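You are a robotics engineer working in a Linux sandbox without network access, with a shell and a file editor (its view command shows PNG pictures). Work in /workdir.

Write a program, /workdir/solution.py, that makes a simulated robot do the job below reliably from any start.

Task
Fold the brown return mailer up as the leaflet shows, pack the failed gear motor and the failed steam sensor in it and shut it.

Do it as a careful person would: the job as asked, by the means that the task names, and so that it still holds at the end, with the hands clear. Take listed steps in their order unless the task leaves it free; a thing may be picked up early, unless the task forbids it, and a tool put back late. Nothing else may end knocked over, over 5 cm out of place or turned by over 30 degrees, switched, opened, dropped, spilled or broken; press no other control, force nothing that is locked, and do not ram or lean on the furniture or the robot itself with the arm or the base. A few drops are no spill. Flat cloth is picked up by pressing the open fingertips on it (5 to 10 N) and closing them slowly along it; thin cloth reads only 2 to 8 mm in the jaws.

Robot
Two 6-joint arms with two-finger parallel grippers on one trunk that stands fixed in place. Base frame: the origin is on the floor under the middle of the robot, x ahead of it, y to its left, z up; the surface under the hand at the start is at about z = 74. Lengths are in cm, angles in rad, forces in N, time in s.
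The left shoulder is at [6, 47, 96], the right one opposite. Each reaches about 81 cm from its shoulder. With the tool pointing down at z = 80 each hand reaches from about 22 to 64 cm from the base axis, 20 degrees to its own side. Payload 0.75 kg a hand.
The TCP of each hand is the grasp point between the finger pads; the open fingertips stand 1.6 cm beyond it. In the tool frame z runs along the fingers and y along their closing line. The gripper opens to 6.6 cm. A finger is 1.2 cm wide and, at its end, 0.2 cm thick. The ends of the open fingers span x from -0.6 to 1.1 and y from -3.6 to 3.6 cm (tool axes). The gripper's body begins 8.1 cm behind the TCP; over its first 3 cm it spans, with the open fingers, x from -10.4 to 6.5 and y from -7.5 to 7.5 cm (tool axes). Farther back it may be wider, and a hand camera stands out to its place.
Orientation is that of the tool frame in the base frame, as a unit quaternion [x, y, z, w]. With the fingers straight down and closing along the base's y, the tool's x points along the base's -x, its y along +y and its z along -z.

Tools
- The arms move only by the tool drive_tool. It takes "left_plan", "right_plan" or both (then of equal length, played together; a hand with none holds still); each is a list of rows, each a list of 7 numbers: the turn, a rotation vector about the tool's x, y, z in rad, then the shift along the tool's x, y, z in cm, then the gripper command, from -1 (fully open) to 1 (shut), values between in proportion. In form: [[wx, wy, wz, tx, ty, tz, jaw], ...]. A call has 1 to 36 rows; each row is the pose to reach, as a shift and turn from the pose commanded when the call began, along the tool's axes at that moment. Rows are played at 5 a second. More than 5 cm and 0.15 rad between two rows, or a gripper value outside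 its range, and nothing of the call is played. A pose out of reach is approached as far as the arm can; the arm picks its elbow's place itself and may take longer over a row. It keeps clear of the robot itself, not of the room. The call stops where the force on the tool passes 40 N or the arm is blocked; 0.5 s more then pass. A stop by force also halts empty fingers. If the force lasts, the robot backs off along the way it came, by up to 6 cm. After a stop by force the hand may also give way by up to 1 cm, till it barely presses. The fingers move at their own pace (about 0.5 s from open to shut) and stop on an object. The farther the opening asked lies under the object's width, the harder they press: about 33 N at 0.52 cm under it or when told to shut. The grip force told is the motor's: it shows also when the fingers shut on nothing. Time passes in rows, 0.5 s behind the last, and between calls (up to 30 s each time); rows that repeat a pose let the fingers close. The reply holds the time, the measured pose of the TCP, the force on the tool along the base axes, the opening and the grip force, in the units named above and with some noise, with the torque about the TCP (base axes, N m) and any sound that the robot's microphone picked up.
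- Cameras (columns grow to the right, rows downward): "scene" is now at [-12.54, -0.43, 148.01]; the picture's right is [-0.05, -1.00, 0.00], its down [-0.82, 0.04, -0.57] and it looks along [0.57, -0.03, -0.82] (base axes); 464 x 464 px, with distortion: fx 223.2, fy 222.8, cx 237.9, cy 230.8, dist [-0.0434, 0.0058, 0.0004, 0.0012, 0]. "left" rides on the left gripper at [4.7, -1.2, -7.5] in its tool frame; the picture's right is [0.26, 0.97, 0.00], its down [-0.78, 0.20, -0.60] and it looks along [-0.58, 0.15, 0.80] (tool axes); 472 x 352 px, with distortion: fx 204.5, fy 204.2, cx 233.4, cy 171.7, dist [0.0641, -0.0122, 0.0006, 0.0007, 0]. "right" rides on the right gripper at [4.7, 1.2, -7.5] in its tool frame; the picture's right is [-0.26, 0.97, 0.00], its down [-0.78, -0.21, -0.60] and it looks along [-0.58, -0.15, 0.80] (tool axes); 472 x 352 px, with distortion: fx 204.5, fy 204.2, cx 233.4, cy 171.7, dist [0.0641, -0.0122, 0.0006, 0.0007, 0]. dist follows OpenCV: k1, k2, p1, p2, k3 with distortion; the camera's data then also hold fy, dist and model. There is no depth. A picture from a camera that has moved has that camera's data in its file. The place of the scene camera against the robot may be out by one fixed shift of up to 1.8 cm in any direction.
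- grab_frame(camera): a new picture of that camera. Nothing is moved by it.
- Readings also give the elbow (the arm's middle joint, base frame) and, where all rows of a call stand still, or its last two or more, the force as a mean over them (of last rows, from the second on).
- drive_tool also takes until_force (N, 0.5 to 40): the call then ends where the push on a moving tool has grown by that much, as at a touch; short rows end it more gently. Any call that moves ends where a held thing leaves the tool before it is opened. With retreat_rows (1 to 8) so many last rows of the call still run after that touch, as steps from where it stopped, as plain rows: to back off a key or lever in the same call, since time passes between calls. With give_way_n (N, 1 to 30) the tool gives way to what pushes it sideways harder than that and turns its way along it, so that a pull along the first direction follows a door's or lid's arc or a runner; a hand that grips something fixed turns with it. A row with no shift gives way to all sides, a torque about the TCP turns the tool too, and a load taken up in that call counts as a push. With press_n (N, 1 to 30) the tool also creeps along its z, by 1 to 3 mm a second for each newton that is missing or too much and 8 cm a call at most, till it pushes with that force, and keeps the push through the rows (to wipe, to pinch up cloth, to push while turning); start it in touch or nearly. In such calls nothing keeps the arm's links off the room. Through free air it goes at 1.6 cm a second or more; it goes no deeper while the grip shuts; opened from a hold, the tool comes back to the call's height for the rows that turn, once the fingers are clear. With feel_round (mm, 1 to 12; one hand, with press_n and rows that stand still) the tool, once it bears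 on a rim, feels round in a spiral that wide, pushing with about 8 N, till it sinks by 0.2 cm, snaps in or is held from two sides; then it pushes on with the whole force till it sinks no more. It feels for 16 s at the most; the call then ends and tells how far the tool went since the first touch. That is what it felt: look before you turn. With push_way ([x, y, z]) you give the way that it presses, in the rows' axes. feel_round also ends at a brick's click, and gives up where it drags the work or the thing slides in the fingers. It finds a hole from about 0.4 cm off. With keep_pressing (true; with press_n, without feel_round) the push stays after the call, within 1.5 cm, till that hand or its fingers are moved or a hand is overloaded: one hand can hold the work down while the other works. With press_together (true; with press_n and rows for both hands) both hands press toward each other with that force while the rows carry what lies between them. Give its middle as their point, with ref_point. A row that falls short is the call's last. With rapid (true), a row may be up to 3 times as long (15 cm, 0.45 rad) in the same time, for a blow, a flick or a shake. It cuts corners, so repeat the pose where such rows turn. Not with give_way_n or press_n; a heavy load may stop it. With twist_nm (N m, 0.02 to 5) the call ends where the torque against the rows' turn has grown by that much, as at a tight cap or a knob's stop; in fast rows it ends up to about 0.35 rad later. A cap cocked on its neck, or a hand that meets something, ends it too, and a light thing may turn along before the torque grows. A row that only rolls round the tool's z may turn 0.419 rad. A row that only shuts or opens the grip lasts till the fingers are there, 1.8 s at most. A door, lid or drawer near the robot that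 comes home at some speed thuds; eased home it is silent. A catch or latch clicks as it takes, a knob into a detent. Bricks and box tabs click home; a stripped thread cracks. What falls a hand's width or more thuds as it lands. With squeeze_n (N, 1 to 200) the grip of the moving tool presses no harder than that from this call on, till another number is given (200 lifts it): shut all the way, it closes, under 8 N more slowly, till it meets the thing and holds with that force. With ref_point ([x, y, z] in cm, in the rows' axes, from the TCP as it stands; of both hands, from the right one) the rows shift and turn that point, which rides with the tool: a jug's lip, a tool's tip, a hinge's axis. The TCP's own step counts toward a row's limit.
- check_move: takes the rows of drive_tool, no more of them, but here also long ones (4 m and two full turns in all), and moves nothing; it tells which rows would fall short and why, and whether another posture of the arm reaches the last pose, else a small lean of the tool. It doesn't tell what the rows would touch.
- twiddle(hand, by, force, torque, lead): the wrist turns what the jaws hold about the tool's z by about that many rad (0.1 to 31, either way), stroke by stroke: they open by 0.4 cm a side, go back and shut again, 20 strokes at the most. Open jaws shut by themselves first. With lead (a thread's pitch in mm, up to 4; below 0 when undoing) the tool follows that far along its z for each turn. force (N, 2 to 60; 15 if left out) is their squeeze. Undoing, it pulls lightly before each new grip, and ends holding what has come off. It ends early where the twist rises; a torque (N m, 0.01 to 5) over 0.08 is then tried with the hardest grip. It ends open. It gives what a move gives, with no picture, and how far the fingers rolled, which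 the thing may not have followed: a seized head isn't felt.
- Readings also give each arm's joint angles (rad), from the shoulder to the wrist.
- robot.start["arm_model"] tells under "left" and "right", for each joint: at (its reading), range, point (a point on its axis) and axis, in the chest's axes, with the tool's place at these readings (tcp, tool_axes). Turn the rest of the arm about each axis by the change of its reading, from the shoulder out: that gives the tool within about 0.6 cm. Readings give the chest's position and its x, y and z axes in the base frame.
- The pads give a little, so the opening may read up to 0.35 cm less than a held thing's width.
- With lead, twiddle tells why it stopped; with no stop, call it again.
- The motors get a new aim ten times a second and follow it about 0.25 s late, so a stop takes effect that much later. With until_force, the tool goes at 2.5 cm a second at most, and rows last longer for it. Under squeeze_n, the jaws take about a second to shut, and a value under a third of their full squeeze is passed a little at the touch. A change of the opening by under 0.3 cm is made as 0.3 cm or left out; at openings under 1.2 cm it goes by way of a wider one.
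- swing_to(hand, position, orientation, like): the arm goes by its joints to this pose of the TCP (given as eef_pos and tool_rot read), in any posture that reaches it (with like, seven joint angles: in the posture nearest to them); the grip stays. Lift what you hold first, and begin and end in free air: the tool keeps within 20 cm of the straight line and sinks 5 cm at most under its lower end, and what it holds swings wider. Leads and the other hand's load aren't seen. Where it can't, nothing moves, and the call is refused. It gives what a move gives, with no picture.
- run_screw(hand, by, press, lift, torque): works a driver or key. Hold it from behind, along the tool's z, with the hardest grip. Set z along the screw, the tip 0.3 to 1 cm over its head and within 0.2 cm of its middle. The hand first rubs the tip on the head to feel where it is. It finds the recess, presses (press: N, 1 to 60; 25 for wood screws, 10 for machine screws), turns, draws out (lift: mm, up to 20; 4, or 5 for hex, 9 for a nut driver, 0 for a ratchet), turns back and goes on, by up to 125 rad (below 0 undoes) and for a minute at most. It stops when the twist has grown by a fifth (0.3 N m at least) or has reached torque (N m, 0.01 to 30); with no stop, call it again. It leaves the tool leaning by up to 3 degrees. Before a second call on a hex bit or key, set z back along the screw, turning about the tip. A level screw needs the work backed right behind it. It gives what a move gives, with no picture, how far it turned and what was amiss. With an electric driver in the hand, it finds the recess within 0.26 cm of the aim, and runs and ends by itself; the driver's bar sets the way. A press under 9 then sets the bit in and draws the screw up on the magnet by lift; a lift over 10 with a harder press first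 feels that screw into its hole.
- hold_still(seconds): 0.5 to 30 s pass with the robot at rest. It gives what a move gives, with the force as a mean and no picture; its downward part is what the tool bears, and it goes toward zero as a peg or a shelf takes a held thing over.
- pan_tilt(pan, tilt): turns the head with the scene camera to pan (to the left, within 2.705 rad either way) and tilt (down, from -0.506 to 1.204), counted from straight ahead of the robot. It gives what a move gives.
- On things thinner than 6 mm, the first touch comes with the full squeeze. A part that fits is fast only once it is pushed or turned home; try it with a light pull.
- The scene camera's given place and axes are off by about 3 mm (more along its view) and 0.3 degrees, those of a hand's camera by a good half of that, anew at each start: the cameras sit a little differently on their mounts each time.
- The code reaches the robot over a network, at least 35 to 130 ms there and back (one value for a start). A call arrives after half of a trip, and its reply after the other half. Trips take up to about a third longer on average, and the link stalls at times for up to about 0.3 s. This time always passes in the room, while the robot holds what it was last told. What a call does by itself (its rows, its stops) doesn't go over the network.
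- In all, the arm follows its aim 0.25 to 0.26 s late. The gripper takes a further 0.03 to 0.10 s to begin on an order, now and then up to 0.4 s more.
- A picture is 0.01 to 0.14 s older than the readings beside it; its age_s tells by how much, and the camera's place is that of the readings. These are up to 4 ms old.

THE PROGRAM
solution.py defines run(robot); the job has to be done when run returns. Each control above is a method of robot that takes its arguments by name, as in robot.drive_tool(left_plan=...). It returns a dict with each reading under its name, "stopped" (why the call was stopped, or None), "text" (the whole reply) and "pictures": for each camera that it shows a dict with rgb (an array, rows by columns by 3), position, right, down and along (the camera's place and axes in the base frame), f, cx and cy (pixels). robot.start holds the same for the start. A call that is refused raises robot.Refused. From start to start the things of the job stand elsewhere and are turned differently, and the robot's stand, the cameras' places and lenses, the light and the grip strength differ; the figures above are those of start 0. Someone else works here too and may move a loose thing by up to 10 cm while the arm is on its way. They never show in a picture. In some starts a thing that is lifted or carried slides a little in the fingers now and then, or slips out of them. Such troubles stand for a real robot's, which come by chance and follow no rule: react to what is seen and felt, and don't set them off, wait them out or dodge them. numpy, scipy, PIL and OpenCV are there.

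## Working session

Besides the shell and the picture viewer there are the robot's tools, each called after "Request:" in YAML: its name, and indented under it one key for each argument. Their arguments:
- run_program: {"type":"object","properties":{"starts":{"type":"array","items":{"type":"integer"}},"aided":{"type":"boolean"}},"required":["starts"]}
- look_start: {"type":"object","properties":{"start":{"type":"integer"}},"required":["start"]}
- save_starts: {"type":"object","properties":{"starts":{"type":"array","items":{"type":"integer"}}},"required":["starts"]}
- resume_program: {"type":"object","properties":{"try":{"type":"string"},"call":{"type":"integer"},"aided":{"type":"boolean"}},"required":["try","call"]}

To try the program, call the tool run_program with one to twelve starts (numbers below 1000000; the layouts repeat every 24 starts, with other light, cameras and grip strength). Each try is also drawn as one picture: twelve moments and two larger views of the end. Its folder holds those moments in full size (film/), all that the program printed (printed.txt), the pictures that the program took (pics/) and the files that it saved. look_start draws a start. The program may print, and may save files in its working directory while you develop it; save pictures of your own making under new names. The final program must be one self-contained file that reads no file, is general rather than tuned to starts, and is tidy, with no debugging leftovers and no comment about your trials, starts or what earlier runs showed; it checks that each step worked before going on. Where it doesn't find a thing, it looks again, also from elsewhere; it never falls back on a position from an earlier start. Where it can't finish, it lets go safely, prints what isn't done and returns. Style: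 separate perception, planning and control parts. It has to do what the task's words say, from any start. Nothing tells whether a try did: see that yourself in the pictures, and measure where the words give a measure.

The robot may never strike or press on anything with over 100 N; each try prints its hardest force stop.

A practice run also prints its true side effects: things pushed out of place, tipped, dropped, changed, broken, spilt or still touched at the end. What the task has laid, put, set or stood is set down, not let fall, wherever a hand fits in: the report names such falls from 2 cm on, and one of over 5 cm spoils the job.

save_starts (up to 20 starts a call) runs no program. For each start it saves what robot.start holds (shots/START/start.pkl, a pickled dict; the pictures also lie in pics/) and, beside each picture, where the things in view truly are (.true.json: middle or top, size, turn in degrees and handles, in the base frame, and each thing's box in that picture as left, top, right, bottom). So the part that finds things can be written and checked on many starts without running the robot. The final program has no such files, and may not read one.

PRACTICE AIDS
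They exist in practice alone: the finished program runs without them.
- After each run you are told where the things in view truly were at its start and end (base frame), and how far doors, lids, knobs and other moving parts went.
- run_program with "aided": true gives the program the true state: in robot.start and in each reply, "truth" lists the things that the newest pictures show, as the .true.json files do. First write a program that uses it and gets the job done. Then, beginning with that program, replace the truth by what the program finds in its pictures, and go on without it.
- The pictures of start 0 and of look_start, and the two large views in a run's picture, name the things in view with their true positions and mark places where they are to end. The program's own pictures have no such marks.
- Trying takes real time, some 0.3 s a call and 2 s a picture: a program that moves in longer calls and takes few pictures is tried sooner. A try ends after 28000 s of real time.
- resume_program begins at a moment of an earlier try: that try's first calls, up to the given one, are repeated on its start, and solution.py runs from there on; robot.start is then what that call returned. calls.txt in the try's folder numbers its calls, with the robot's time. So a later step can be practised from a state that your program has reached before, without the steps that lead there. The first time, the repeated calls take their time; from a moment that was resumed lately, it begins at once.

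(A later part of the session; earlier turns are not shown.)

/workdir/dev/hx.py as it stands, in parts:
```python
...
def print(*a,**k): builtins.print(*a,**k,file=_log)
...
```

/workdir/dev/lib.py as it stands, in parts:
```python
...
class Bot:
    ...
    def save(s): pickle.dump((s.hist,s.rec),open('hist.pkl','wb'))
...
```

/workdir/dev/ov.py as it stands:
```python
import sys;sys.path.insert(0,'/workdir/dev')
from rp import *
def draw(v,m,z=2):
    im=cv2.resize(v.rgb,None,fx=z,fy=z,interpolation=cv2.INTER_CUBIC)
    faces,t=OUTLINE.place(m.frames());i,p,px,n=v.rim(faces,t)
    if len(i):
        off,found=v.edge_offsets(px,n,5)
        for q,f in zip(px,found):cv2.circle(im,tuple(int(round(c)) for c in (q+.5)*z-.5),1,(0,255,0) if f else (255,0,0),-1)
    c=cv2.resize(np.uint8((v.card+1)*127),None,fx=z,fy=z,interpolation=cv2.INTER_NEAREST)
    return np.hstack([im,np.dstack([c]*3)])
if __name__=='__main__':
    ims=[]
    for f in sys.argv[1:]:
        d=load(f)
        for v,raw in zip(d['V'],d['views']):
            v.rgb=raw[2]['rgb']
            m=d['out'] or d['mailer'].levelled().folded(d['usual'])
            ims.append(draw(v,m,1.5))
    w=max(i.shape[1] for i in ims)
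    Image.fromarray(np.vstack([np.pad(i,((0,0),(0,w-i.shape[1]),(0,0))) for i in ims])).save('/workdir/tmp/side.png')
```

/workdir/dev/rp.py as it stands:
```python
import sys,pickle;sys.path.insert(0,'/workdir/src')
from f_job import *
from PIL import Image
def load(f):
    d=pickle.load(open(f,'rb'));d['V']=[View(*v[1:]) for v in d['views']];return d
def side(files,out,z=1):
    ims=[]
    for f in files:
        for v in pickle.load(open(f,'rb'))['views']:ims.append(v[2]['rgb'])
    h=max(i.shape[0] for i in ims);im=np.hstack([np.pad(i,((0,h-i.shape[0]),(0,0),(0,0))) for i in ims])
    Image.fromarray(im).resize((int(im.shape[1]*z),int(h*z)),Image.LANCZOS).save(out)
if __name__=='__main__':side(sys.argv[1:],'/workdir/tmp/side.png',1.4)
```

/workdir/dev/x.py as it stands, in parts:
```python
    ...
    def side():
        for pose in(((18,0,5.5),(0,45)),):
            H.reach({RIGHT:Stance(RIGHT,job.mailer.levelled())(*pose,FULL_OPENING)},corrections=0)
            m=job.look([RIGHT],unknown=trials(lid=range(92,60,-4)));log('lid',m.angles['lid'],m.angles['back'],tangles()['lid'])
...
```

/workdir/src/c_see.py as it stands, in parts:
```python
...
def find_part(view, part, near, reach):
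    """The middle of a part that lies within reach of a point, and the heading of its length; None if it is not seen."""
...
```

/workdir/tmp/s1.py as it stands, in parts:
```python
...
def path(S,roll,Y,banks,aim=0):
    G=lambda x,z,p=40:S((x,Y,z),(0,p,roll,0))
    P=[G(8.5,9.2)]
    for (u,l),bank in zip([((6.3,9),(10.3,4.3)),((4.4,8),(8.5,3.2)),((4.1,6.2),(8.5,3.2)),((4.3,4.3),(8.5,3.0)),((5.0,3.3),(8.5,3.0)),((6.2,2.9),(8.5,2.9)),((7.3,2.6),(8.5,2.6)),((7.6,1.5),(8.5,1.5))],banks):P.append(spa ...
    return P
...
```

Request:
resume_program:
  try: "087_start46"
  call: 402
  aided: true

```text
start 46: the program ran to its end; ended at 634 s after 45 calls; force stops 0; side effects: none; picture: runs/088_start46/film.png
truly, at the start (base frame, cm): brown return mailer middle [38.2, -2.6, 74.1], turned -120.0 degrees; failed gear motor middle [40.6, 31.2, 74.9], turned -72.0 degrees; brown return mailer inside top [38.5, -2.8, 74.3], turned -120.0 degrees; failed steam sensor middle [44.1, -28.6, 74.9], turned 93.0 degrees; brown return mailer left front ear middle [36.7, 10.0, 74.1], turned to -0.0 degrees (shut 90.0, open 0.0); brown return mailer right wall top middle [30.9, -15.1, 74.1], turned to -0.0 degrees (shut 90.0, open 0.0); brown return mailer right outer wall middle [32.5, -12.3, 74.1], turned to -0.0 degrees (shut 90.0, open 0.0); brown return mailer right inner wall middle [29.3, -17.8, 74.1], turned to -0.0 degrees (shut 90.0, open 0.0); brown return mailer front wall middle [31.5, 1.4, 74.1], turned to 0.0 degrees (shut 90.0, open 0.0); brown return mailer left outer wall middle [43.9, 7.1, 74.1], turned to -0.0 degrees (shut 90.0, open 0.0); brown return mailer right back ear middle [39.7, -15.2, 74.1], turned to 0.0 degrees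 (shut 90.0, open 0.0); brown return mailer left wall top middle [45.6, 9.9, 74.1], turned to -0.0 degrees (shut 90.0, open 0.0); brown return mailer right front ear middle [26.5, -7.4, 74.1], turned to -0.0 degrees (shut 90.0, open 0.0); brown return mailer left inner wall middle [47.2, 12.6, 74.1], turned to -0.0 degrees (shut 90.0, open 0.0); brown return mailer right lid wing middle [46.8, -18.4, 74.1], turned to 0.0 degrees (shut 90.0, open 0.0); brown return mailer back wall middle [44.9, -6.5, 74.1], turned to -0.0 degrees (shut 90.0, open 0.0)
truly, at the end (base frame, cm): brown return mailer middle [33.7, 1.6, 74.1], turned -85.0 degrees; failed gear motor middle [33.2, 4.0, 75.2], turned -86.0 degrees; brown return mailer inside top [34.1, 1.6, 74.3], turned -85.0 degrees; brown return mailer right wall top middle [34.4, -6.4, 80.0], turned to 80.1 degrees (shut 90.0, open 0.0); brown return mailer right outer wall middle [34.4, -6.8, 77.1], turned to 89.6 degrees (shut 90.0, open 0.0); brown return mailer right inner wall middle [34.3, -6.1, 77.2], turned to 99.1 degrees (shut 90.0, open 0.0); brown return mailer right back ear middle [37.1, -6.2, 76.9], turned to 89.4 degrees (shut 90.0, open 0.0); brown return mailer right lid wing middle [34.4, -5.1, 77.7], turned to 103.2 degrees (shut 90.0, open 0.0); brown return mailer left wall top middle [33.0, 9.6, 80.0], turned to 82.1 degrees (shut 90.0, open 0.0); brown return mailer lid middle [33.7, 1.6, 79.7], turned to 91.5 degrees (shut 90.0, open 0.0); brown return mailer front wall middle [28.8, 1.1, 77.0], turned to 89.1 degrees (shut 90.0, open 0.0); brown return mailer back wall middle [38.5, 2.0, 77.1], turned to 91.3 degrees (shut 90.0, open 0.0); brown return mailer left outer wall middle [33.0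, 9.9, 77.1], turned to 89.6 degrees (shut 90.0, open 0.0); brown return mailer left inner wall middle [33.0, 9.2, 77.2], turned to 97.1 degrees (shut 90.0, open 0.0); brown return mailer left front ear middle [30.2, 9.3, 76.9], turned to 89.4 degrees (shut 90.0, open 0.0); brown return mailer left back ear middle [35.7, 9.8, 76.9], turned to 89.4 degrees (shut 90.0, open 0.0)
truly, parts that move: brown return mailer left front ear turns from 90 (shut) to 0 (open) degrees: -0 at the start, -16.9 to 172 on the way, 89.4 at the end; brown return mailer right wall top turns from 90 (shut) to 0 (open) degrees: -0 at the start, -0 to 90.5 on the way, 80.1 at the end; brown return mailer right outer wall turns from 90 (shut) to 0 (open) degrees: -0 at the start, -0 to 90.6 on the way, 89.6 at the end; brown return mailer right inner wall turns from 90 (shut) to 0 (open) degrees: -0 at the start, -0 to 110 on the way, 99.1 at the end; brown return mailer front wall turns from 90 (shut) to 0 (open) degrees: 0 at the start, 0 to 144.1 on the way, 89.1 at the end; brown return mailer left outer wall turns from 90 (shut) to 0 (open) degrees: -0 at the start, -0.1 to 90.4 on the way, 89.6 at the end; brown return mailer right back ear turns from 90 (shut) to 0 (open) degrees: 0 at the start, -24.8 to 172 on the way, 89.4 at the end; brown return mailer left wall top turns from 90 (shut) to 0 (open) degrees: -0 at the start, -0 to 99.6 on the way, 82.1 at the end
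ALL DONE (resume call 403) t=528
```

```bash
cd /workdir; cut -c1-200 runs/088_start46/log.txt; python dev/ov.py $(ls runs/088_start46/look_*.pkl | sed -n '1p;$p'); python - <<'X'
from PIL import Image
im=Image.open('/workdir/tmp/side.png');print(im.size)
a=im.crop((0,696,1416,696+528));b=im.crop((0,696*2+528,1416,696*2+528*2));o=Image.new('RGB',(1416,1056));o.paste(a,(0,0));o.paste(b,(0,528));o.save('/workdir/tmp/side.png')
X
```

```text
[403] 528s wait | box[33.5, 1.8, 74.1] 5 t0 F=89 B=91 L=81 T=97 lfe=89 lbe=89 lw=96 lo=90 lt=82 li=97 rfe=89 rbe=89 rw=103 ro=90 rt=80 ri=99 motor[33.0, 4.3, 75.2] -87 t0 sensor[33.8, -1.3, 75.2] -175
## ALL DONE (resume call 403) t=528
[404] 530s reach | r [17.9 -0.4 5.7] e[-0. -0.2 0.2] F[-1 0 3] w6.52 |
[406] LOOK  r 0.2s ag[0.99, 0.99] d[-0.02  0.41  0.01] -0.2 T=92/97 lw=91/96 ro=86/90 
lid 80.67743939508746 91.12433360588047 81.2
[408] 533s reach | l [0.5 -3.2 8.3] e[0.1 -0. -0.2] F[3 -2 -2] w0.0 |
[409] 536s move | l [0.6 -3.3 5.8] e[0.2 -0.1 0. ] F[7 -3 20] w0.0 | L=92 T=88
[410] 538s wait |
[411] 539s move | l [0.4 -3.1 9.6] e[0. 0.1 -0.4] F[-1 0 -4] w0.0 |
[412] 542s wait |
[413] 544s reach park:35 | l [18.3 0.2 18.3] e[-0.1 0.1 0.3] F[-4 5 -2] w6.57 |
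[414] 544s reach | r [17.5 0.3 5.7] e[-0.1 0.3 0.2] F[3 -4 3] w6.52 |
[416] LOOK  r 0.1s ag[0.98, 0.99] d[ 0.03  0.37 -0.03] -0.4 T=92/88 lbe=85/89 lw=92/96 ro=86/90 
lid 88.53151236918802 91.5766657551667 91.4
[418] 548s reach | l [0.5 -3.3 8.2] e[0.1 -0.1 -0.3] F[3 -2 -1] w0.0 |
[419] 550s move | l [0.7 -3.4 5.8] e[0.2 -0.2 0. ] F[5 -2 22] w0.0 |
[420] 561s wait | box[33.6, 1.8, 74.1] 5 t0 motor[33.1, 4.2, 75.2] -87 t0
[421] 562s move | l [0.5 -3.6 9.5] e[0.1 -0.3 -0.5] F[-1 0 -5] w0.0 |
[422] 565s wait |
[423] 567s reach park:35 | l [18.3 0.2 18.2] e[-0. 0.1 0.2] F[-5 5 -2] w6.59 |
[424] 568s reach | r [17.7 -0.5 5.2] e[0.1 -0.4 -0.3] F[-3 5 -4] w6.52 |
[426] LOOK  r 0.1s ag[0.98, 0.98] d[-0.05  0.31 -0.03] -0.2 L=88/92 T=92/88 lbe=85/89 lw=92/96 ro=86/90 
lid 87.98422318321661 91.40234649665186 91.5
[428] 571s reach | l [0.6 -3.2 8.1] e[0.2 0.1 -0.4] F[-9 5 -3] w0.0 |
[429] 574s move | l [1.1 -3.4 5.8] e[0.6 -0.1 0. ] F[7 -2 29] w0.0 | motor[33.1, 4.2, 75.2] -86 t0
[430] 584s wait | box[33.6, 1.7, 74.1] 5 t0 motor[33.1, 4.1, 75.2] -86 t0
[431] 586s move | l [0.8 -3.2 9.8] e[0.2 0. -0.2] F[-1 0 -4] w0.0 |
[432] 588s wait |
[433] 590s reach park:35 | l [18.2 -0.2 18.2] e[-0.2 -0.3 0.2] F[-4 5 -1] w6.57 |
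[434] 591s reach | r [17.6 0.2 5.5] e[0. 0.2 0. ] F[1 -3 0] w6.52 |
[436] LOOK  r 0.1s ag[0.99, 0.99] d[-0.01  0.38 -0.03] 0.0 T=92/88 lbe=85/89 lw=92/96 ro=86/90 
lid 88.50768344937251 91.39403264151258 91.3
[438] 594s reach | l [0.8 -3.2 8. ] e[0.3 0. -0.5] F[-10 4 -2] w0.0 |
[439] 597s move | l [1.2 -3.4 5.8] e[0.6 -0.2 -0. ] F[7 -3 34] w0.0 |
[440] 627s wait | box[33.7, 1.5, 74.1] 5 t0 motor[33.2, 4.0, 75.2] -86 t0
[441] 629s move | l [0.7 -3.3 9.4] e[0. 0.1 -0.6] F[0 1 -6] w0.0 | box[33.7, 1.6, 74.1] 5 t0
[442] 632s wait |
[443] 633s reach park:35 | l [18.7 -0.1 18.3] e[0.3 0. 0.3] F[-3 5 -1] w6.59 |
[444] 634s reach | r [17.5 -0. 5.6] e[-0. 0. 0.1] F[0 0 2] w6.52 |
[446] LOOK  r 0.1s ag[0.99, 1.0] d[-0.03  0.38 -0.04] 0.2 T=92/88 lw=92/96 ro=85/90 
lid 89.55237379696698 91.2888494451875 91.5
END box[33.7, 1.6, 74.1] 5 t0 F=89 B=91 L=92 T=88 lfe=89 lbe=89 lw=96 lo=90 lt=82 li=97 rfe=89 rbe=89 rw=103 ro=90 rt=80 ri=99 motor[33.2, 4.0, 75.2] -86 t0 sensor[33.8, -1.3, 75.2] -175 t0
(1416, 2448)
```

View /workdir/tmp/side.png

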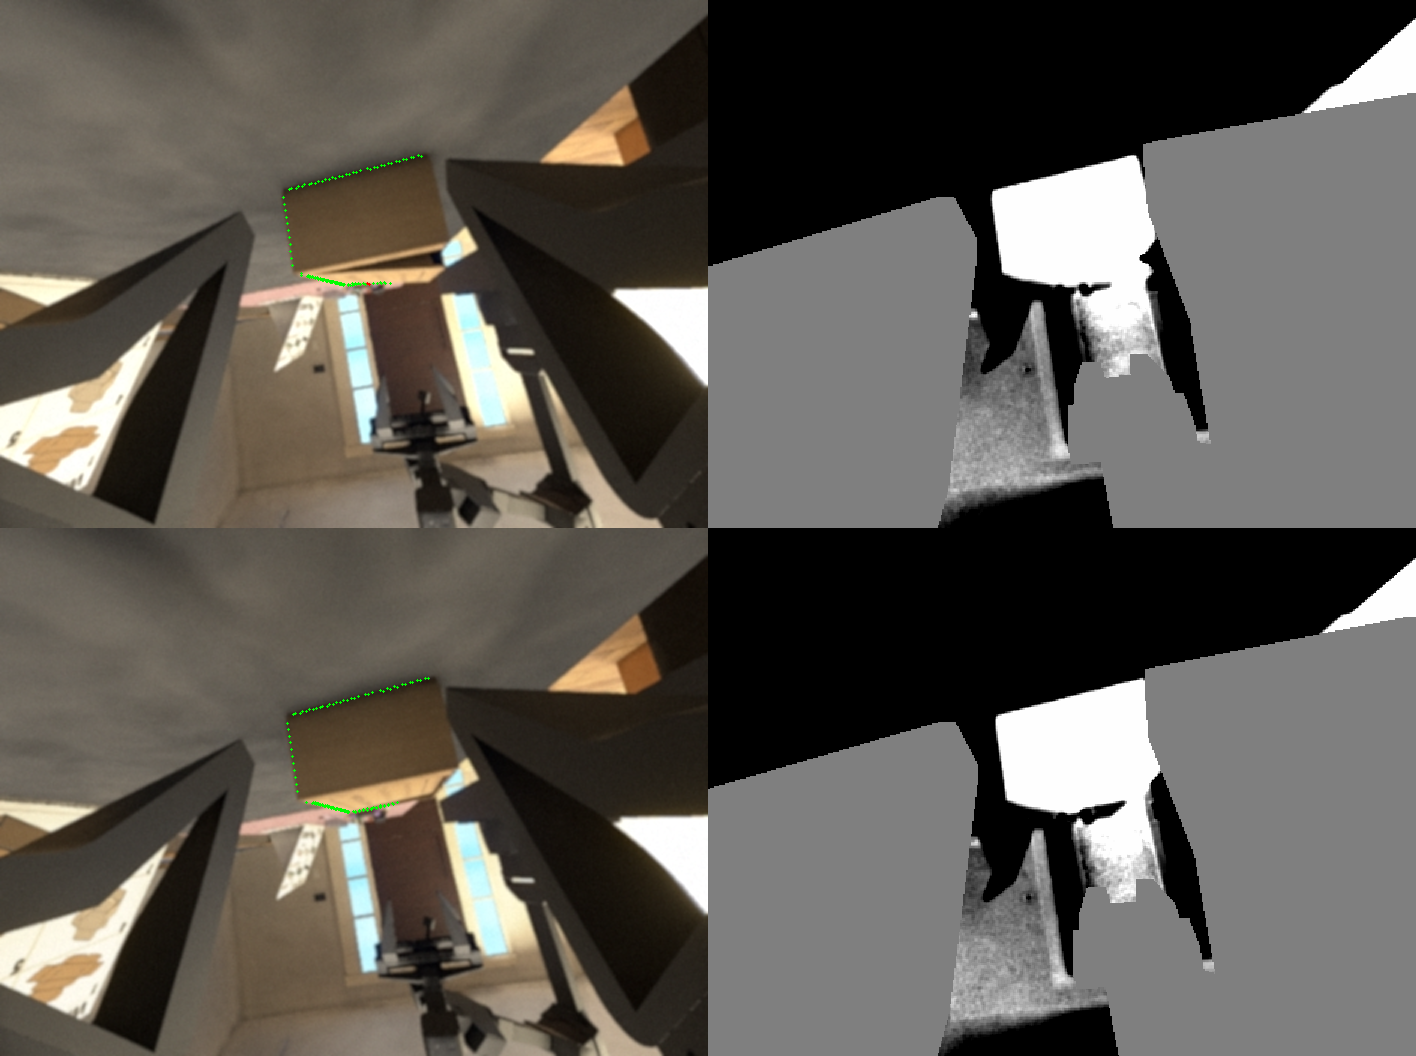

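```bash
cd /workdir; for d in runs/086_start* runs/087_start{39,40,41,53}; do echo $d; awk '/=== 15 /,/END/' $d/log.txt | grep -E "(reach|move) (fold_flap|lower_lid)|END" | sed -e 's/motor.*//' -e 's/<shut_lid:[0-9]*//' -e 's/| r \[[^|]*//' -e 's/box\[[^]]*\] [-0-9]* t[0-9]//' -e 's/^\[[0-9]*\] [0-9]*s //' | sed -n '1,3p;7,9p' | cut -c1-130; done
```

```text
runs/086_start24
reach fold_flap:458 | l [0.1 9.8 19.2] e[-0. -0. 0.1] F[-9 12 1] w6.51 | 
move fold_flap:465 | l [0.4 3.6 14.1] e[0.4 0.1 0.4] F[3 -5 12] w4.51 |  L=4 T=116 
move fold_flap:466 | l [0.5 3.1 14.3] e[0.6 0.9 1. ] F[7 -4 2] w3.15 |  T=114 
runs/086_start25
reach fold_flap:458 | l [0.1 9.8 18.9] e[-0. -0.1 -0.2] F[-7 10 -2] w6.37 | sensor[36.5, -2.1, 75.2] -1 t0
move fold_flap:465 | l [0.2 3.6 13.7] e[0.2 0.3 0. ] F[-3 -2 6] w4.42 |  B=91 L=4 T=125 
move fold_flap:466 | l [-0. 2.9 14. ] e[0.1 0.3 0.7] F[8 -7 0] w3.2 |  T=115
move lower_lid:478 | l [0.1 -2.7 8.9] e[-0.3 -0.4 0.3] F[-1 -2 6] w3.2 | L=59 T=113
move lower_lid:478 | l [0.1 -3.1 7.7] e[-0.2 -0.5 0.2] F[-1 -3 6] w3.6 |  L=69 T=104 
move lower_lid:478 | l [0.2 -2.8 7.2] e[-0.1 -0.1 0.7] F[1 -4 11] w4.26 | sensor[37.0, -2.0, 75.2] -2 t0
runs/086_start27
reach fold_flap:458 | l [0.3 10.1 19.1] e[0.1 -0. -0. ] F[-10 12 2] w6.33 | 
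move fold_flap:465 | l [0.2 3.8 13.6] e[0.2 -0.1 -0.1] F[-2 0 6] w4.44 |  T=126 
move fold_flap:466 | l [0.4 3.6 14.1] e[0.3 0.5 0.7] F[6 -4 -1] w3.0 | T=123 sensor[37.2, -3.3, 75.2] -1 t0
move lower_lid:478 | l [-0.3 -2.7 8.9] e[-0.3 -0.5 0.2] F[-1 0 5] w3.26 |  L=61 T=116 rw=104 
move lower_lid:478 | l [-0.3 -3. 7.9] e[-0.3 -0.5 0.3] F[0 -1 6] w3.63 |  L=69 T=109 
move lower_lid:478 | l [-0.5 -3.1 7. ] e[-0.4 -0.4 0.4] F[0 -2 4] w4.37 |  L=74 T=102 sensor[37.4, -3.3, 75.2] -1 t0
runs/086_start28
reach fold_flap:458 | l [0.3 9.9 18.9] e[0. -0. -0.2] F[-5 6 -3] w6.53 |
move fold_flap:465 | l [0.5 3.9 13.8] e[0.3 0.3 0.1] F[-2 1 6] w4.38 |  T=125 
move fold_flap:466 | l [0.6 3.3 13.7] e[0.4 0.5 0.4] F[5 -5 0] w3.22 |  sensor[35.9, -2.8, 75.2] -2 t0
move lower_lid:478 | l [0.1 -2.6 8.9] e[0.1 -0.2 0.3] F[0 -2 7] w3.19 | L=58 T=118 rw=124
move lower_lid:478 | l [0.1 -3. 7.7] e[-0. -0.5 0.1] F[0 -3 5] w3.55 |  L=69 T=110 rw=103 sensor[36.0, -2.9, 75.2] -3 t0
move lower_lid:478 | l [0. -3. 7.] e[-0.1 -0.3 0.4] F[0 -1 8] w4.07 |  F=90 L=73 T=105 
runs/086_start30
reach fold_flap:458 | l [-0.1 9.9 19.1] e[-0.1 -0. -0. ] F[-11 14 2] w6.61 | 
move fold_flap:465 | l [0.2 3.7 13.8] e[0.3 0.3 0.1] F[-3 0 5] w4.43 |  L=3 T=128 
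move fold_flap:466 | l [0.1 3. 14.1] e[0.1 0.3 0.8] F[8 -8 2] w3.11 | T=119 
move lower_lid:478 | l [0. -2.8 8.9] e[-0.3 -0.5 0.3] F[-1 -2 6] w3.19 | L=59 T=116 rw=105
move lower_lid:478 | l [0. -3. 7.7] e[-0.2 -0.5 0.2] F[-1 -3 7] w3.56 | L=68 T=108 
move lower_lid:478 | l [-0.1 -3. 6.8] e[-0.2 -0.3 0.3] F[0 -2 6] w4.3 |  F=90 L=74 T=102 
runs/086_start31
reach fold_flap:458 | l [0.2 10.3 19.1] e[-0. -0.1 0. ] F[-11 12 0] w6.37 |  
move fold_flap:465 | l [0.4 4.2 13.8] e[0.3 0.1 0. ] F[-2 -1 6] w4.46 |  T=126 
move fold_flap:466 | l [0.2 3.7 14.2] e[0.2 0.3 0.8] F[6 -5 0] w3.06 | T=119 
move lower_lid:478 | l [0.2 -2.9 9.1] e[-0.2 -0.7 0.2] F[-1 -2 4] w3.31 |  L=58 T=110 rw=104 
move lower_lid:478 | l [0.2 -3.1 8.1] e[-0.2 -0.6 0.3] F[-2 -1 6] w3.69 | L=64 T=106
move lower_lid:478 | l [0.2 -3.1 7.2] e[-0.2 -0.5 0.4] F[-1 -1 6] w4.03 | L=71 T=103 
runs/086_start35
reach fold_flap:458 | l [0.3 10.2 19.1] e[-0. -0.1 0. ] F[-10 13 1] w6.37 |  
move fold_flap:465 | l [0.3 4.1 13.8] e[0.2 0.2 0.1] F[-2 -1 5] w4.44 |  T=126 
move fold_flap:466 | l [0.1 3.4 14.1] e[-0. 0.2 0.8] F[7 -7 2] w3.11 |  T=117
move lower_lid:478 | l [-0.2 -2.5 9.1] e[-0.3 -0.5 0.4] F[-1 -2 7] w3.15 | L=57 rw=103
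move lower_lid:478 | l [-0.3 -2.9 7.9] e[-0.4 -0.5 0.2] F[1 -2 6] w3.53 |  L=66 T=110 
move lower_lid:478 | l [-0.3 -3. 6.9] e[-0.3 -0.3 0.2] F[1 -1 4] w3.46 |  L=75 
runs/086_start37
reach fold_flap:458 | l [0.4 10. 19.1] e[0. -0.1 0. ] F[-9 12 0] w6.56 |  sensor[35.9, -2.4, 75.2] 179 t0
move fold_flap:465 | l [0.6 4.2 13.8] e[0.3 0.4 0.1] F[0 -2 5] w4.45 | T=125
move fold_flap:466 | l [0.4 3.6 14.2] e[0. 0.5 0.9] F[6 -6 1] w3.06 | T=117 
move lower_lid:478 | l [0.1 -2.9 8.8] e[-0.2 -0.5 0. ] F[1 -1 4] w3.33 |  L=60 T=107 rw=104 
move lower_lid:478 | l [0. -3. 8.1] e[-0.3 -0.3 0.3] F[0 -2 8] w3.67 | L=65
move lower_lid:478 | l [0. -2.9 7.1] e[-0.2 -0.2 0.4] F[-1 -1 6] w4.18 |  L=70 T=103
runs/087_start39
reach fold_flap:451 | l [-0.1 10.4 18.5] e[0.1 0.1 -0.6] F[-7 9 0] w6.39 |
move fold_flap:458 | l [0.2 4.1 13.9] e[0.5 0.3 0.2] F[2 -3 17] w4.52 |  L=5 T=117 
move fold_flap:459 | l [0.1 3.4 13.9] e[0.4 0.7 0.5] F[3 -4 4] w3.1 |  L=2 
move lower_lid:470 | l [-0.1 -2.4 8.5] e[-0. -0.3 -0.2] F[0 -3 6] w3.15 | L=60 T=115 rw=104
move lower_lid:470 | l [-0. -2.9 7.3] e[-0. -0.4 -0.4] F[-1 -1 5] w3.67 |  B=91 L=68 T=106 lt=83 
move lower_lid:470 | l [-0. -2.8 6.6] e[-0. -0.2 -0. ] F[2 -3 8] w4.23 | L=72 T=103
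runs/087_start40
reach fold_flap:451 | l [0.2 10.1 19.1] e[-0.1 -0.1 -0. ] F[-7 9 2] w6.36 |
move fold_flap:458 | l [0.5 3.6 13.7] e[0.4 0.1 -0. ] F[2 -3 16] w4.56 |  L=6 T=117 
move fold_flap:459 | l [0.5 3.2 13.9] e[0.6 0.9 0.5] F[5 -5 4] w3.2 |  L=3 
move lower_lid:470 | l [0.2 -2.8 7.9] e[-0. -0.5 -0.6] F[-2 1 4] w3.33 |  L=64 T=111 rw=103 
move lower_lid:470 | l [0.2 -3. 7. ] e[-0. -0.5 -0.5] F[-2 0 7] w3.67 | L=72 T=104 
move lower_lid:470 | l [0.1 -2.7 6.9] e[-0.1 -0. 0.3] F[2 -2 15] w4.22 |
runs/087_start41
reach fold_flap:451 | l [0.2 10.4 19.1] e[0.1 0.1 -0. ] F[-11 14 1] w6.44 |  sensor[36.6, -3.0, 75.2] 179 t1
move fold_flap:458 | l [0.5 4.5 13.8] e[0.5 0.6 0.1] F[-1 0 5] w4.41 |  L=2 T=128 
move fold_flap:459 | l [0.6 3.8 14. ] e[0.5 0.6 0.6] F[6 -6 1] w3.16 |  T=122 
move lower_lid:470 | l [0.3 -2.4 9.1] e[-0.1 -0.4 0.3] F[-1 -2 7] w3.16 | L=58 T=118 rw=123
move lower_lid:470 | l [0.2 -2.7 7.9] e[-0.1 -0.4 0.2] F[-1 -2 5] w3.55 | L=67 T=112 rw=103
move lower_lid:470 | l [0.2 -2.5 7.2] e[-0.1 -0.1 0.5] F[-1 -1 10] w4.13 | L=71 
runs/087_start53
reach fold_flap:451 | l [0.1 10.1 19.1] e[0. 0.1 -0.1] F[-7 9 1] w6.47 | 
move fold_flap:458 | l [0.7 4.1 13. ] e[0.6 0.4 -0.8] F[-1 -1 5] w4.39 |  T=136 
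move fold_flap:459 | l [0.4 3.5 13.1] e[0.4 0.5 -0.2] F[8 -8 0] w3.04 |  T=132 
move lower_lid:470 | l [0.3 -2.6 8.1] e[0.2 -0.2 -0.6] F[-2 -1 4] w3.26 |  L=65 T=116 rw=108 
move lower_lid:470 | l [0.3 -3. 7. ] e[0.2 -0.3 -0.6] F[-2 -2 5] w3.61 | L=73 T=109 rw=103
move lower_lid:470 | l [0.3 -2.5 7.1] e[0.2 0.3 0.5] F[5 -4 18] w4.17 | L=70 T=112
```

```bash
cd /workdir; for d in runs/086_start* runs/087_start{39,40,41,53}; do awk '/=== 15 /,/END/' $d/log.txt | grep -E "(reach|move) (lower_lid)|END" | sed -e 's/motor.*//' -e 's/<shut_lid:[0-9]*//' -e 's/| r \[[^|]*//'  -e 's/^\[[0-9]*\] [0-9]*s move lower_lid//' | sed -n '6,8p' | cut -c1-130; echo; done; grep -h "Could not" -B7 runs/087_start53/log.txt | cut -c1-220 | head -24
```

```text
:478 | l [0.2 -2.8 7.2] e[-0.1 -0.1 0.7] F[1 -4 11] w4.26 | sensor[37.0, -2.0, 75.2] -2 t0
:482 | l [-0. -2. 7.3] e[0.1 0.7 0.1] F[0 0 -3] w6.6 | box[35.1, 1.9, 74.1] -2 t0 L=59 
:482 | l [-0.2 -2.3 6. ] e[-0. 0.5 0.4] F[7 -5 3] w6.57 | L=90 T=89

:478 | l [-0.5 -3.1 7. ] e[-0.4 -0.4 0.4] F[0 -2 4] w4.37 | box[37.2, -0.3, 74.1] -3 t0 L=74 T=102 sensor[37.4, -3.3, 75.2] -1 t0
:482 | l [-0.1 -3.8 7.2] e[0.1 0.5 0.1] F[0 0 -5] w6.59 | box[37.2, -0.2, 74.1] -3 t0 
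:482 | l [-0.3 -3.9 6.3] e[-0.1 0.5 0.7] F[6 -4 4] w6.59 | L=89 T=90

:478 | l [0. -3. 7.] e[-0.1 -0.3 0.4] F[0 -1 8] w4.07 | box[35.9, 0.2, 74.1] -3 t0 F=90 L=73 T=105 
:482 | l [0.2 -3.7 7.1] e[0.2 0.7 0.1] F[0 1 -3] w6.6 | box[35.9, 0.3, 74.1] -3 t0 L=70 sensor[36.0, -2.8, 75.2] -2 t0
:482 | l [-0. -4.1 6.1] e[-0. 0.5 0.5] F[7 -3 2] w6.6 | L=90 T=90 sensor[36.0, -2.9, 75.2] -2 t0

:478 | l [-0.1 -3. 6.8] e[-0.2 -0.3 0.3] F[0 -2 6] w4.3 | box[37.4, 1.4, 74.1] -4 t0 F=90 L=74 T=102 
:482 | l [0.3 -3.9 6.9] e[0.3 0.6 0.1] F[0 1 -5] w6.57 | box[37.5, 1.5, 74.1] -4 t0 
:482 | l [-0.1 -4. 6.2] e[-0.1 0.6 0.6] F[7 -5 4] w6.57 | L=88 T=92

:478 | l [0.2 -3.1 7.2] e[-0.2 -0.5 0.4] F[-1 -1 6] w4.03 | L=71 T=103 
:482 | l [0.5 -3.6 7.5] e[0.1 0.9 0.3] F[0 2 -3] w6.59 | L=65 
:482 | l [0.2 -4.2 6.3] e[-0.1 0.5 0.7] F[6 -3 3] w6.57 | L=87 T=93

:478 | l [-0.3 -3. 6.9] e[-0.3 -0.3 0.2] F[1 -1 4] w3.46 | box[36.3, -0.2, 74.1] -2 t0 L=75 
:482 | l [-0.1 -4.1 7. ] e[0. 0.5 0.3] F[-1 0 -5] w6.61 | box[36.3, -0.1, 74.1] -2 t0 T=102 
:482 | l [-0.2 -4.4 6.5] e[-0.1 0.4 0.9] F[6 -5 4] w6.58 | L=85 T=94

:478 | l [0. -2.9 7.1] e[-0.2 -0.2 0.4] F[-1 -1 6] w4.18 | box[36.6, 0.8, 74.1] -3 t0 L=70 T=103
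:482 | l [0.3 -3.6 7.4] e[0.1 0.7 0.3] F[0 2 -3] w6.6 | L=65 sensor[36.1, -2.4, 75.2] 178 t0
:482 | l [-0.1 -4.2 6.2] e[-0.2 0.3 0.6] F[5 -4 3] w6.6 | L=87 T=93

:470 | l [-0. -2.8 6.6] e[-0. -0.2 -0. ] F[2 -3 8] w4.23 | L=72 T=103
:474 | l [0.3 -3.3 6.6] e[0.4 0.8 -0. ] F[0 2 -3] w6.61 | box[36.6, 0.5, 74.1] -7 t0 L=69
:474 | l [0. -3.7 6.1] e[0. 0.6 0.5] F[5 -4 4] w6.61 | box[36.6, 0.4, 74.1] -7 t0 L=84 T=95

:470 | l [0.1 -2.7 6.9] e[-0.1 -0. 0.3] F[2 -2 15] w4.22 |
:474 | l [0.4 -3.4 6.8] e[0.3 0.6 -0.1] F[1 0 -2] w6.6 | box[36.7, 0.8, 74.1] -6 t0 L=69 
:474 | l [0.3 -3.9 5.6] e[0.2 0.3 -0.1] F[9 -7 7] w6.6 | L=92 T=88

:470 | l [0.2 -2.5 7.2] e[-0.1 -0.1 0.5] F[-1 -1 10] w4.13 | L=71 
:474 | l [0.2 -1.7 7.4] e[0.3 0.7 0.2] F[0 2 -2] w6.55 | box[35.7, 0.8, 74.2] -2 t1 L=63 T=107 
:474 | l [-0.2 -2.1 6.1] e[-0.1 0.3 0.5] F[7 -5 4] w6.59 | box[35.6, 0.8, 74.1] -1 t0 L=91 T=88 

:470 | l [0.3 -2.5 7.1] e[0.2 0.3 0.5] F[5 -4 18] w4.17 | L=70 T=112
:474 | l [0.2 -1.7 7.1] e[0.2 0.6 -0. ] F[4 0 1] w6.57 | box[34.4, 1.0, 74.3] -1 t1 L=60 T=108 
:474 | l [0. -1.4 6.2] e[0. 1. 0.6] F[10 -2 13] w6.55 | box[34.3, 1.0, 74.1] 0 t0 F=87 L=89 T=90 

[274] 399s move seat_tab:293<roll_side_wall:317 | l [7.7 -0.4 3.4] e[0.2 0.8 0.4] F[9 -5 9] w1.35 | box[35.0, 0.2, 74.3] -4 t1 lt=74 li=98
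[275] 400s move seat_tab:299<roll_side_wall:317 | l [7.9 -0.4 3.2] e[0.4 0.8 0.2] F[6 -2 5] w1.89 |
[276] 401s move seat_tab:291<roll_side_wall:317 | l [7.9 -0.3 3.2] e[0.3 0.9 0.2] F[3 -1 7] w0.9 | lt=68 li=112
[277] 403s move seat_tab:293<roll_side_wall:317 | l [7.9 -0.2 3.2] e[0.6 0.7 0.2] F[11 -6 6] w0.91 | box[34.6, 0.5, 74.4] -5 t2
[278] 405s move seat_tab:296<roll_side_wall:317 | l [7.9 -0.3 2.8] e[0.8 1. 0.3] F[9 -11 30] w0.96 | box[34.9, 0.6, 74.1] -7 t0
  !! 279 seat_tab:296<roll_side_wall:317 ['stopped in row 4 (left hand): the force on the tool passed its limit at 40 N (the readings are from after the stop); the commanded pose is now the measured one']
[279] 406s move seat_tab:296<roll_side_wall:317 | l [7.9 -0.3 2.8] e[-0. 0. 0.] F[4 -3 4] w0.97 | box[34.9, 0.6, 74.2] -7 t0 lt=70 li=110
## Could not roll the left side wall in: stopped in row 4 (left hand): the force on the tool passed its limit at 40 N (the readings are from after the stop); the commanded pose is now the measured one.
--
[330] 472s reach pick:354<pack:401 | l [39. 7.4 4.7] e[0.1 0.1 0.2] F[0 2 2] w6.59 |
[331] PART gear motor left d[-0.03 -0.08] 9
[333] 474s reach pick:362<pack:401 | l [38.9 7.4 0.4] e[0.1 0.1 -0.1] F[-1 4 0] w6.59 |
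[334] 476s move pick:363<pack:401 | l [39. 7.4 0.5] e[0.1 0.1 -0.1] F[-2 4 0] w4.77 | motor[42.7, 39.1, 75.0] 106 t0
[335] 477s move pick:366<pack:401 | l [39. 7.3 1.5] e[0.2 -0.1 -0.3] F[-1 3 -6] w4.77 | motor[42.6, 39.2, 76.1] 106 t0
  !! 336 pack:407 ['stopped in row 5 (left hand): the held thing left the tool; the commanded pose is now the measured one']
[336] 479s move pack:407 | l [31.1 4.5 2.1] e[-0. 0. 0.] F[1 -1 0] w0.0 | motor[42.0, 34.4, 74.9] 133 t0
## Could not pack the gear motor: stopped in row 5 (left hand): the held thing left the tool; the commanded pose is now the measured one.
```

```bash
cd /workdir; cat > tmp/e.py <<'X'
import sys,glob;sys.path.insert(0,'/workdir/dev')
from rp import *
for f in sorted(glob.glob('runs/08[67]*/inbox*')):
    d=load(f);v=d['V'][0];p=d['part'];m=d['mailer'];r=find_part(v,p,m.origin,8);t=d['th']['failed '+p.name]
    print(f[5:],p.name,r and (r[0]-t['centre']-d['off']).round(2)[:2],(m.axes.T@(t['centre']+d['off']-m.origin)).round(1))
side(sorted(glob.glob('runs/087_start4[16]*/inbox*')),'tmp/side.png',0.8)
X
python tmp/e.py
```

```text
086_start24/inbox_310.pkl gear motor [0.01 0.02] [-2.1  0.2  1.2]
086_start24/inbox_333.pkl steam sensor [-0.1  0.1] [3.2 0.1 1.2]
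086_start25/inbox_324.pkl gear motor [-0.02 -0.01] [-1.7  0.1  1.2]
086_start25/inbox_348.pkl steam sensor [-0.18  0.26] [3.5 0.4 1.2]
086_start27/inbox_338.pkl gear motor [-0.08 -0.18] [-2.2  0.1  1.1]
086_start27/inbox_361.pkl steam sensor [-0.57  0.05] [3.1 0.4 1.2]
086_start28/inbox_304.pkl gear motor [-0.17 -0.04] [-2.1  0.2  1.2]
086_start28/inbox_327.pkl steam sensor [-0.3   0.11] [3.1 0.5 1.2]
086_start30/inbox_336.pkl gear motor [-0.11 -0.04] [-2.   0.3  1.1]
086_start30/inbox_361.pkl steam sensor [-0.01  0.09] [ 3.3 -0.2  1.1]
086_start31/inbox_325.pkl gear motor [-0.06 -0.07] [-1.8  0.4  1.2]
086_start31/inbox_352.pkl steam sensor [0.19 0.15] [ 3.2 -0.2  1.1]
086_start35/inbox_310.pkl gear motor [-0.13 -0.07] [-1.7  0.   1.1]
086_start35/inbox_337.pkl steam sensor [0.05 0.16] [ 2.8 -0.   1.2]
086_start37/inbox_300.pkl gear motor [-0.02  0.02] [-2.1  0.1  1.1]
086_start37/inbox_326.pkl steam sensor [0.13 0.11] [ 3.1 -0.2  1.1]
087_start39/inbox_363.pkl gear motor [-0.02 -0.06] [-2.  -0.   1.2]
087_start39/inbox_387.pkl steam sensor [-0.25 -0.01] [3.3 0.  1.2]
087_start40/inbox_356.pkl gear motor [-0.08 -0.04] [-2.1  0.1  1.1]
087_start40/inbox_380.pkl steam sensor [0.07 0.1 ] [ 3.  -0.2  1.2]
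087_start41/inbox_359.pkl gear motor [ 0.09 -0.09] [-2.1  0.2  1.1]
087_start41/inbox_384.pkl steam sensor [0.08 0.02] [ 3.1 -0.1  1.1]
087_start46/inbox_316.pkl gear motor [-0.06 -0.15] [-2.5  0.   1.1]
087_start46/inbox_341.pkl steam sensor [0.05 0.31] [3.3 0.2 1.2]
087_start53/inbox_365.pkl gear motor [-0.02 -0.11] [-2.4 -0.1  1.2]
087_start53/inbox_387.pkl steam sensor [-0.29  0.11] [3.1 0.3 1.2]
```

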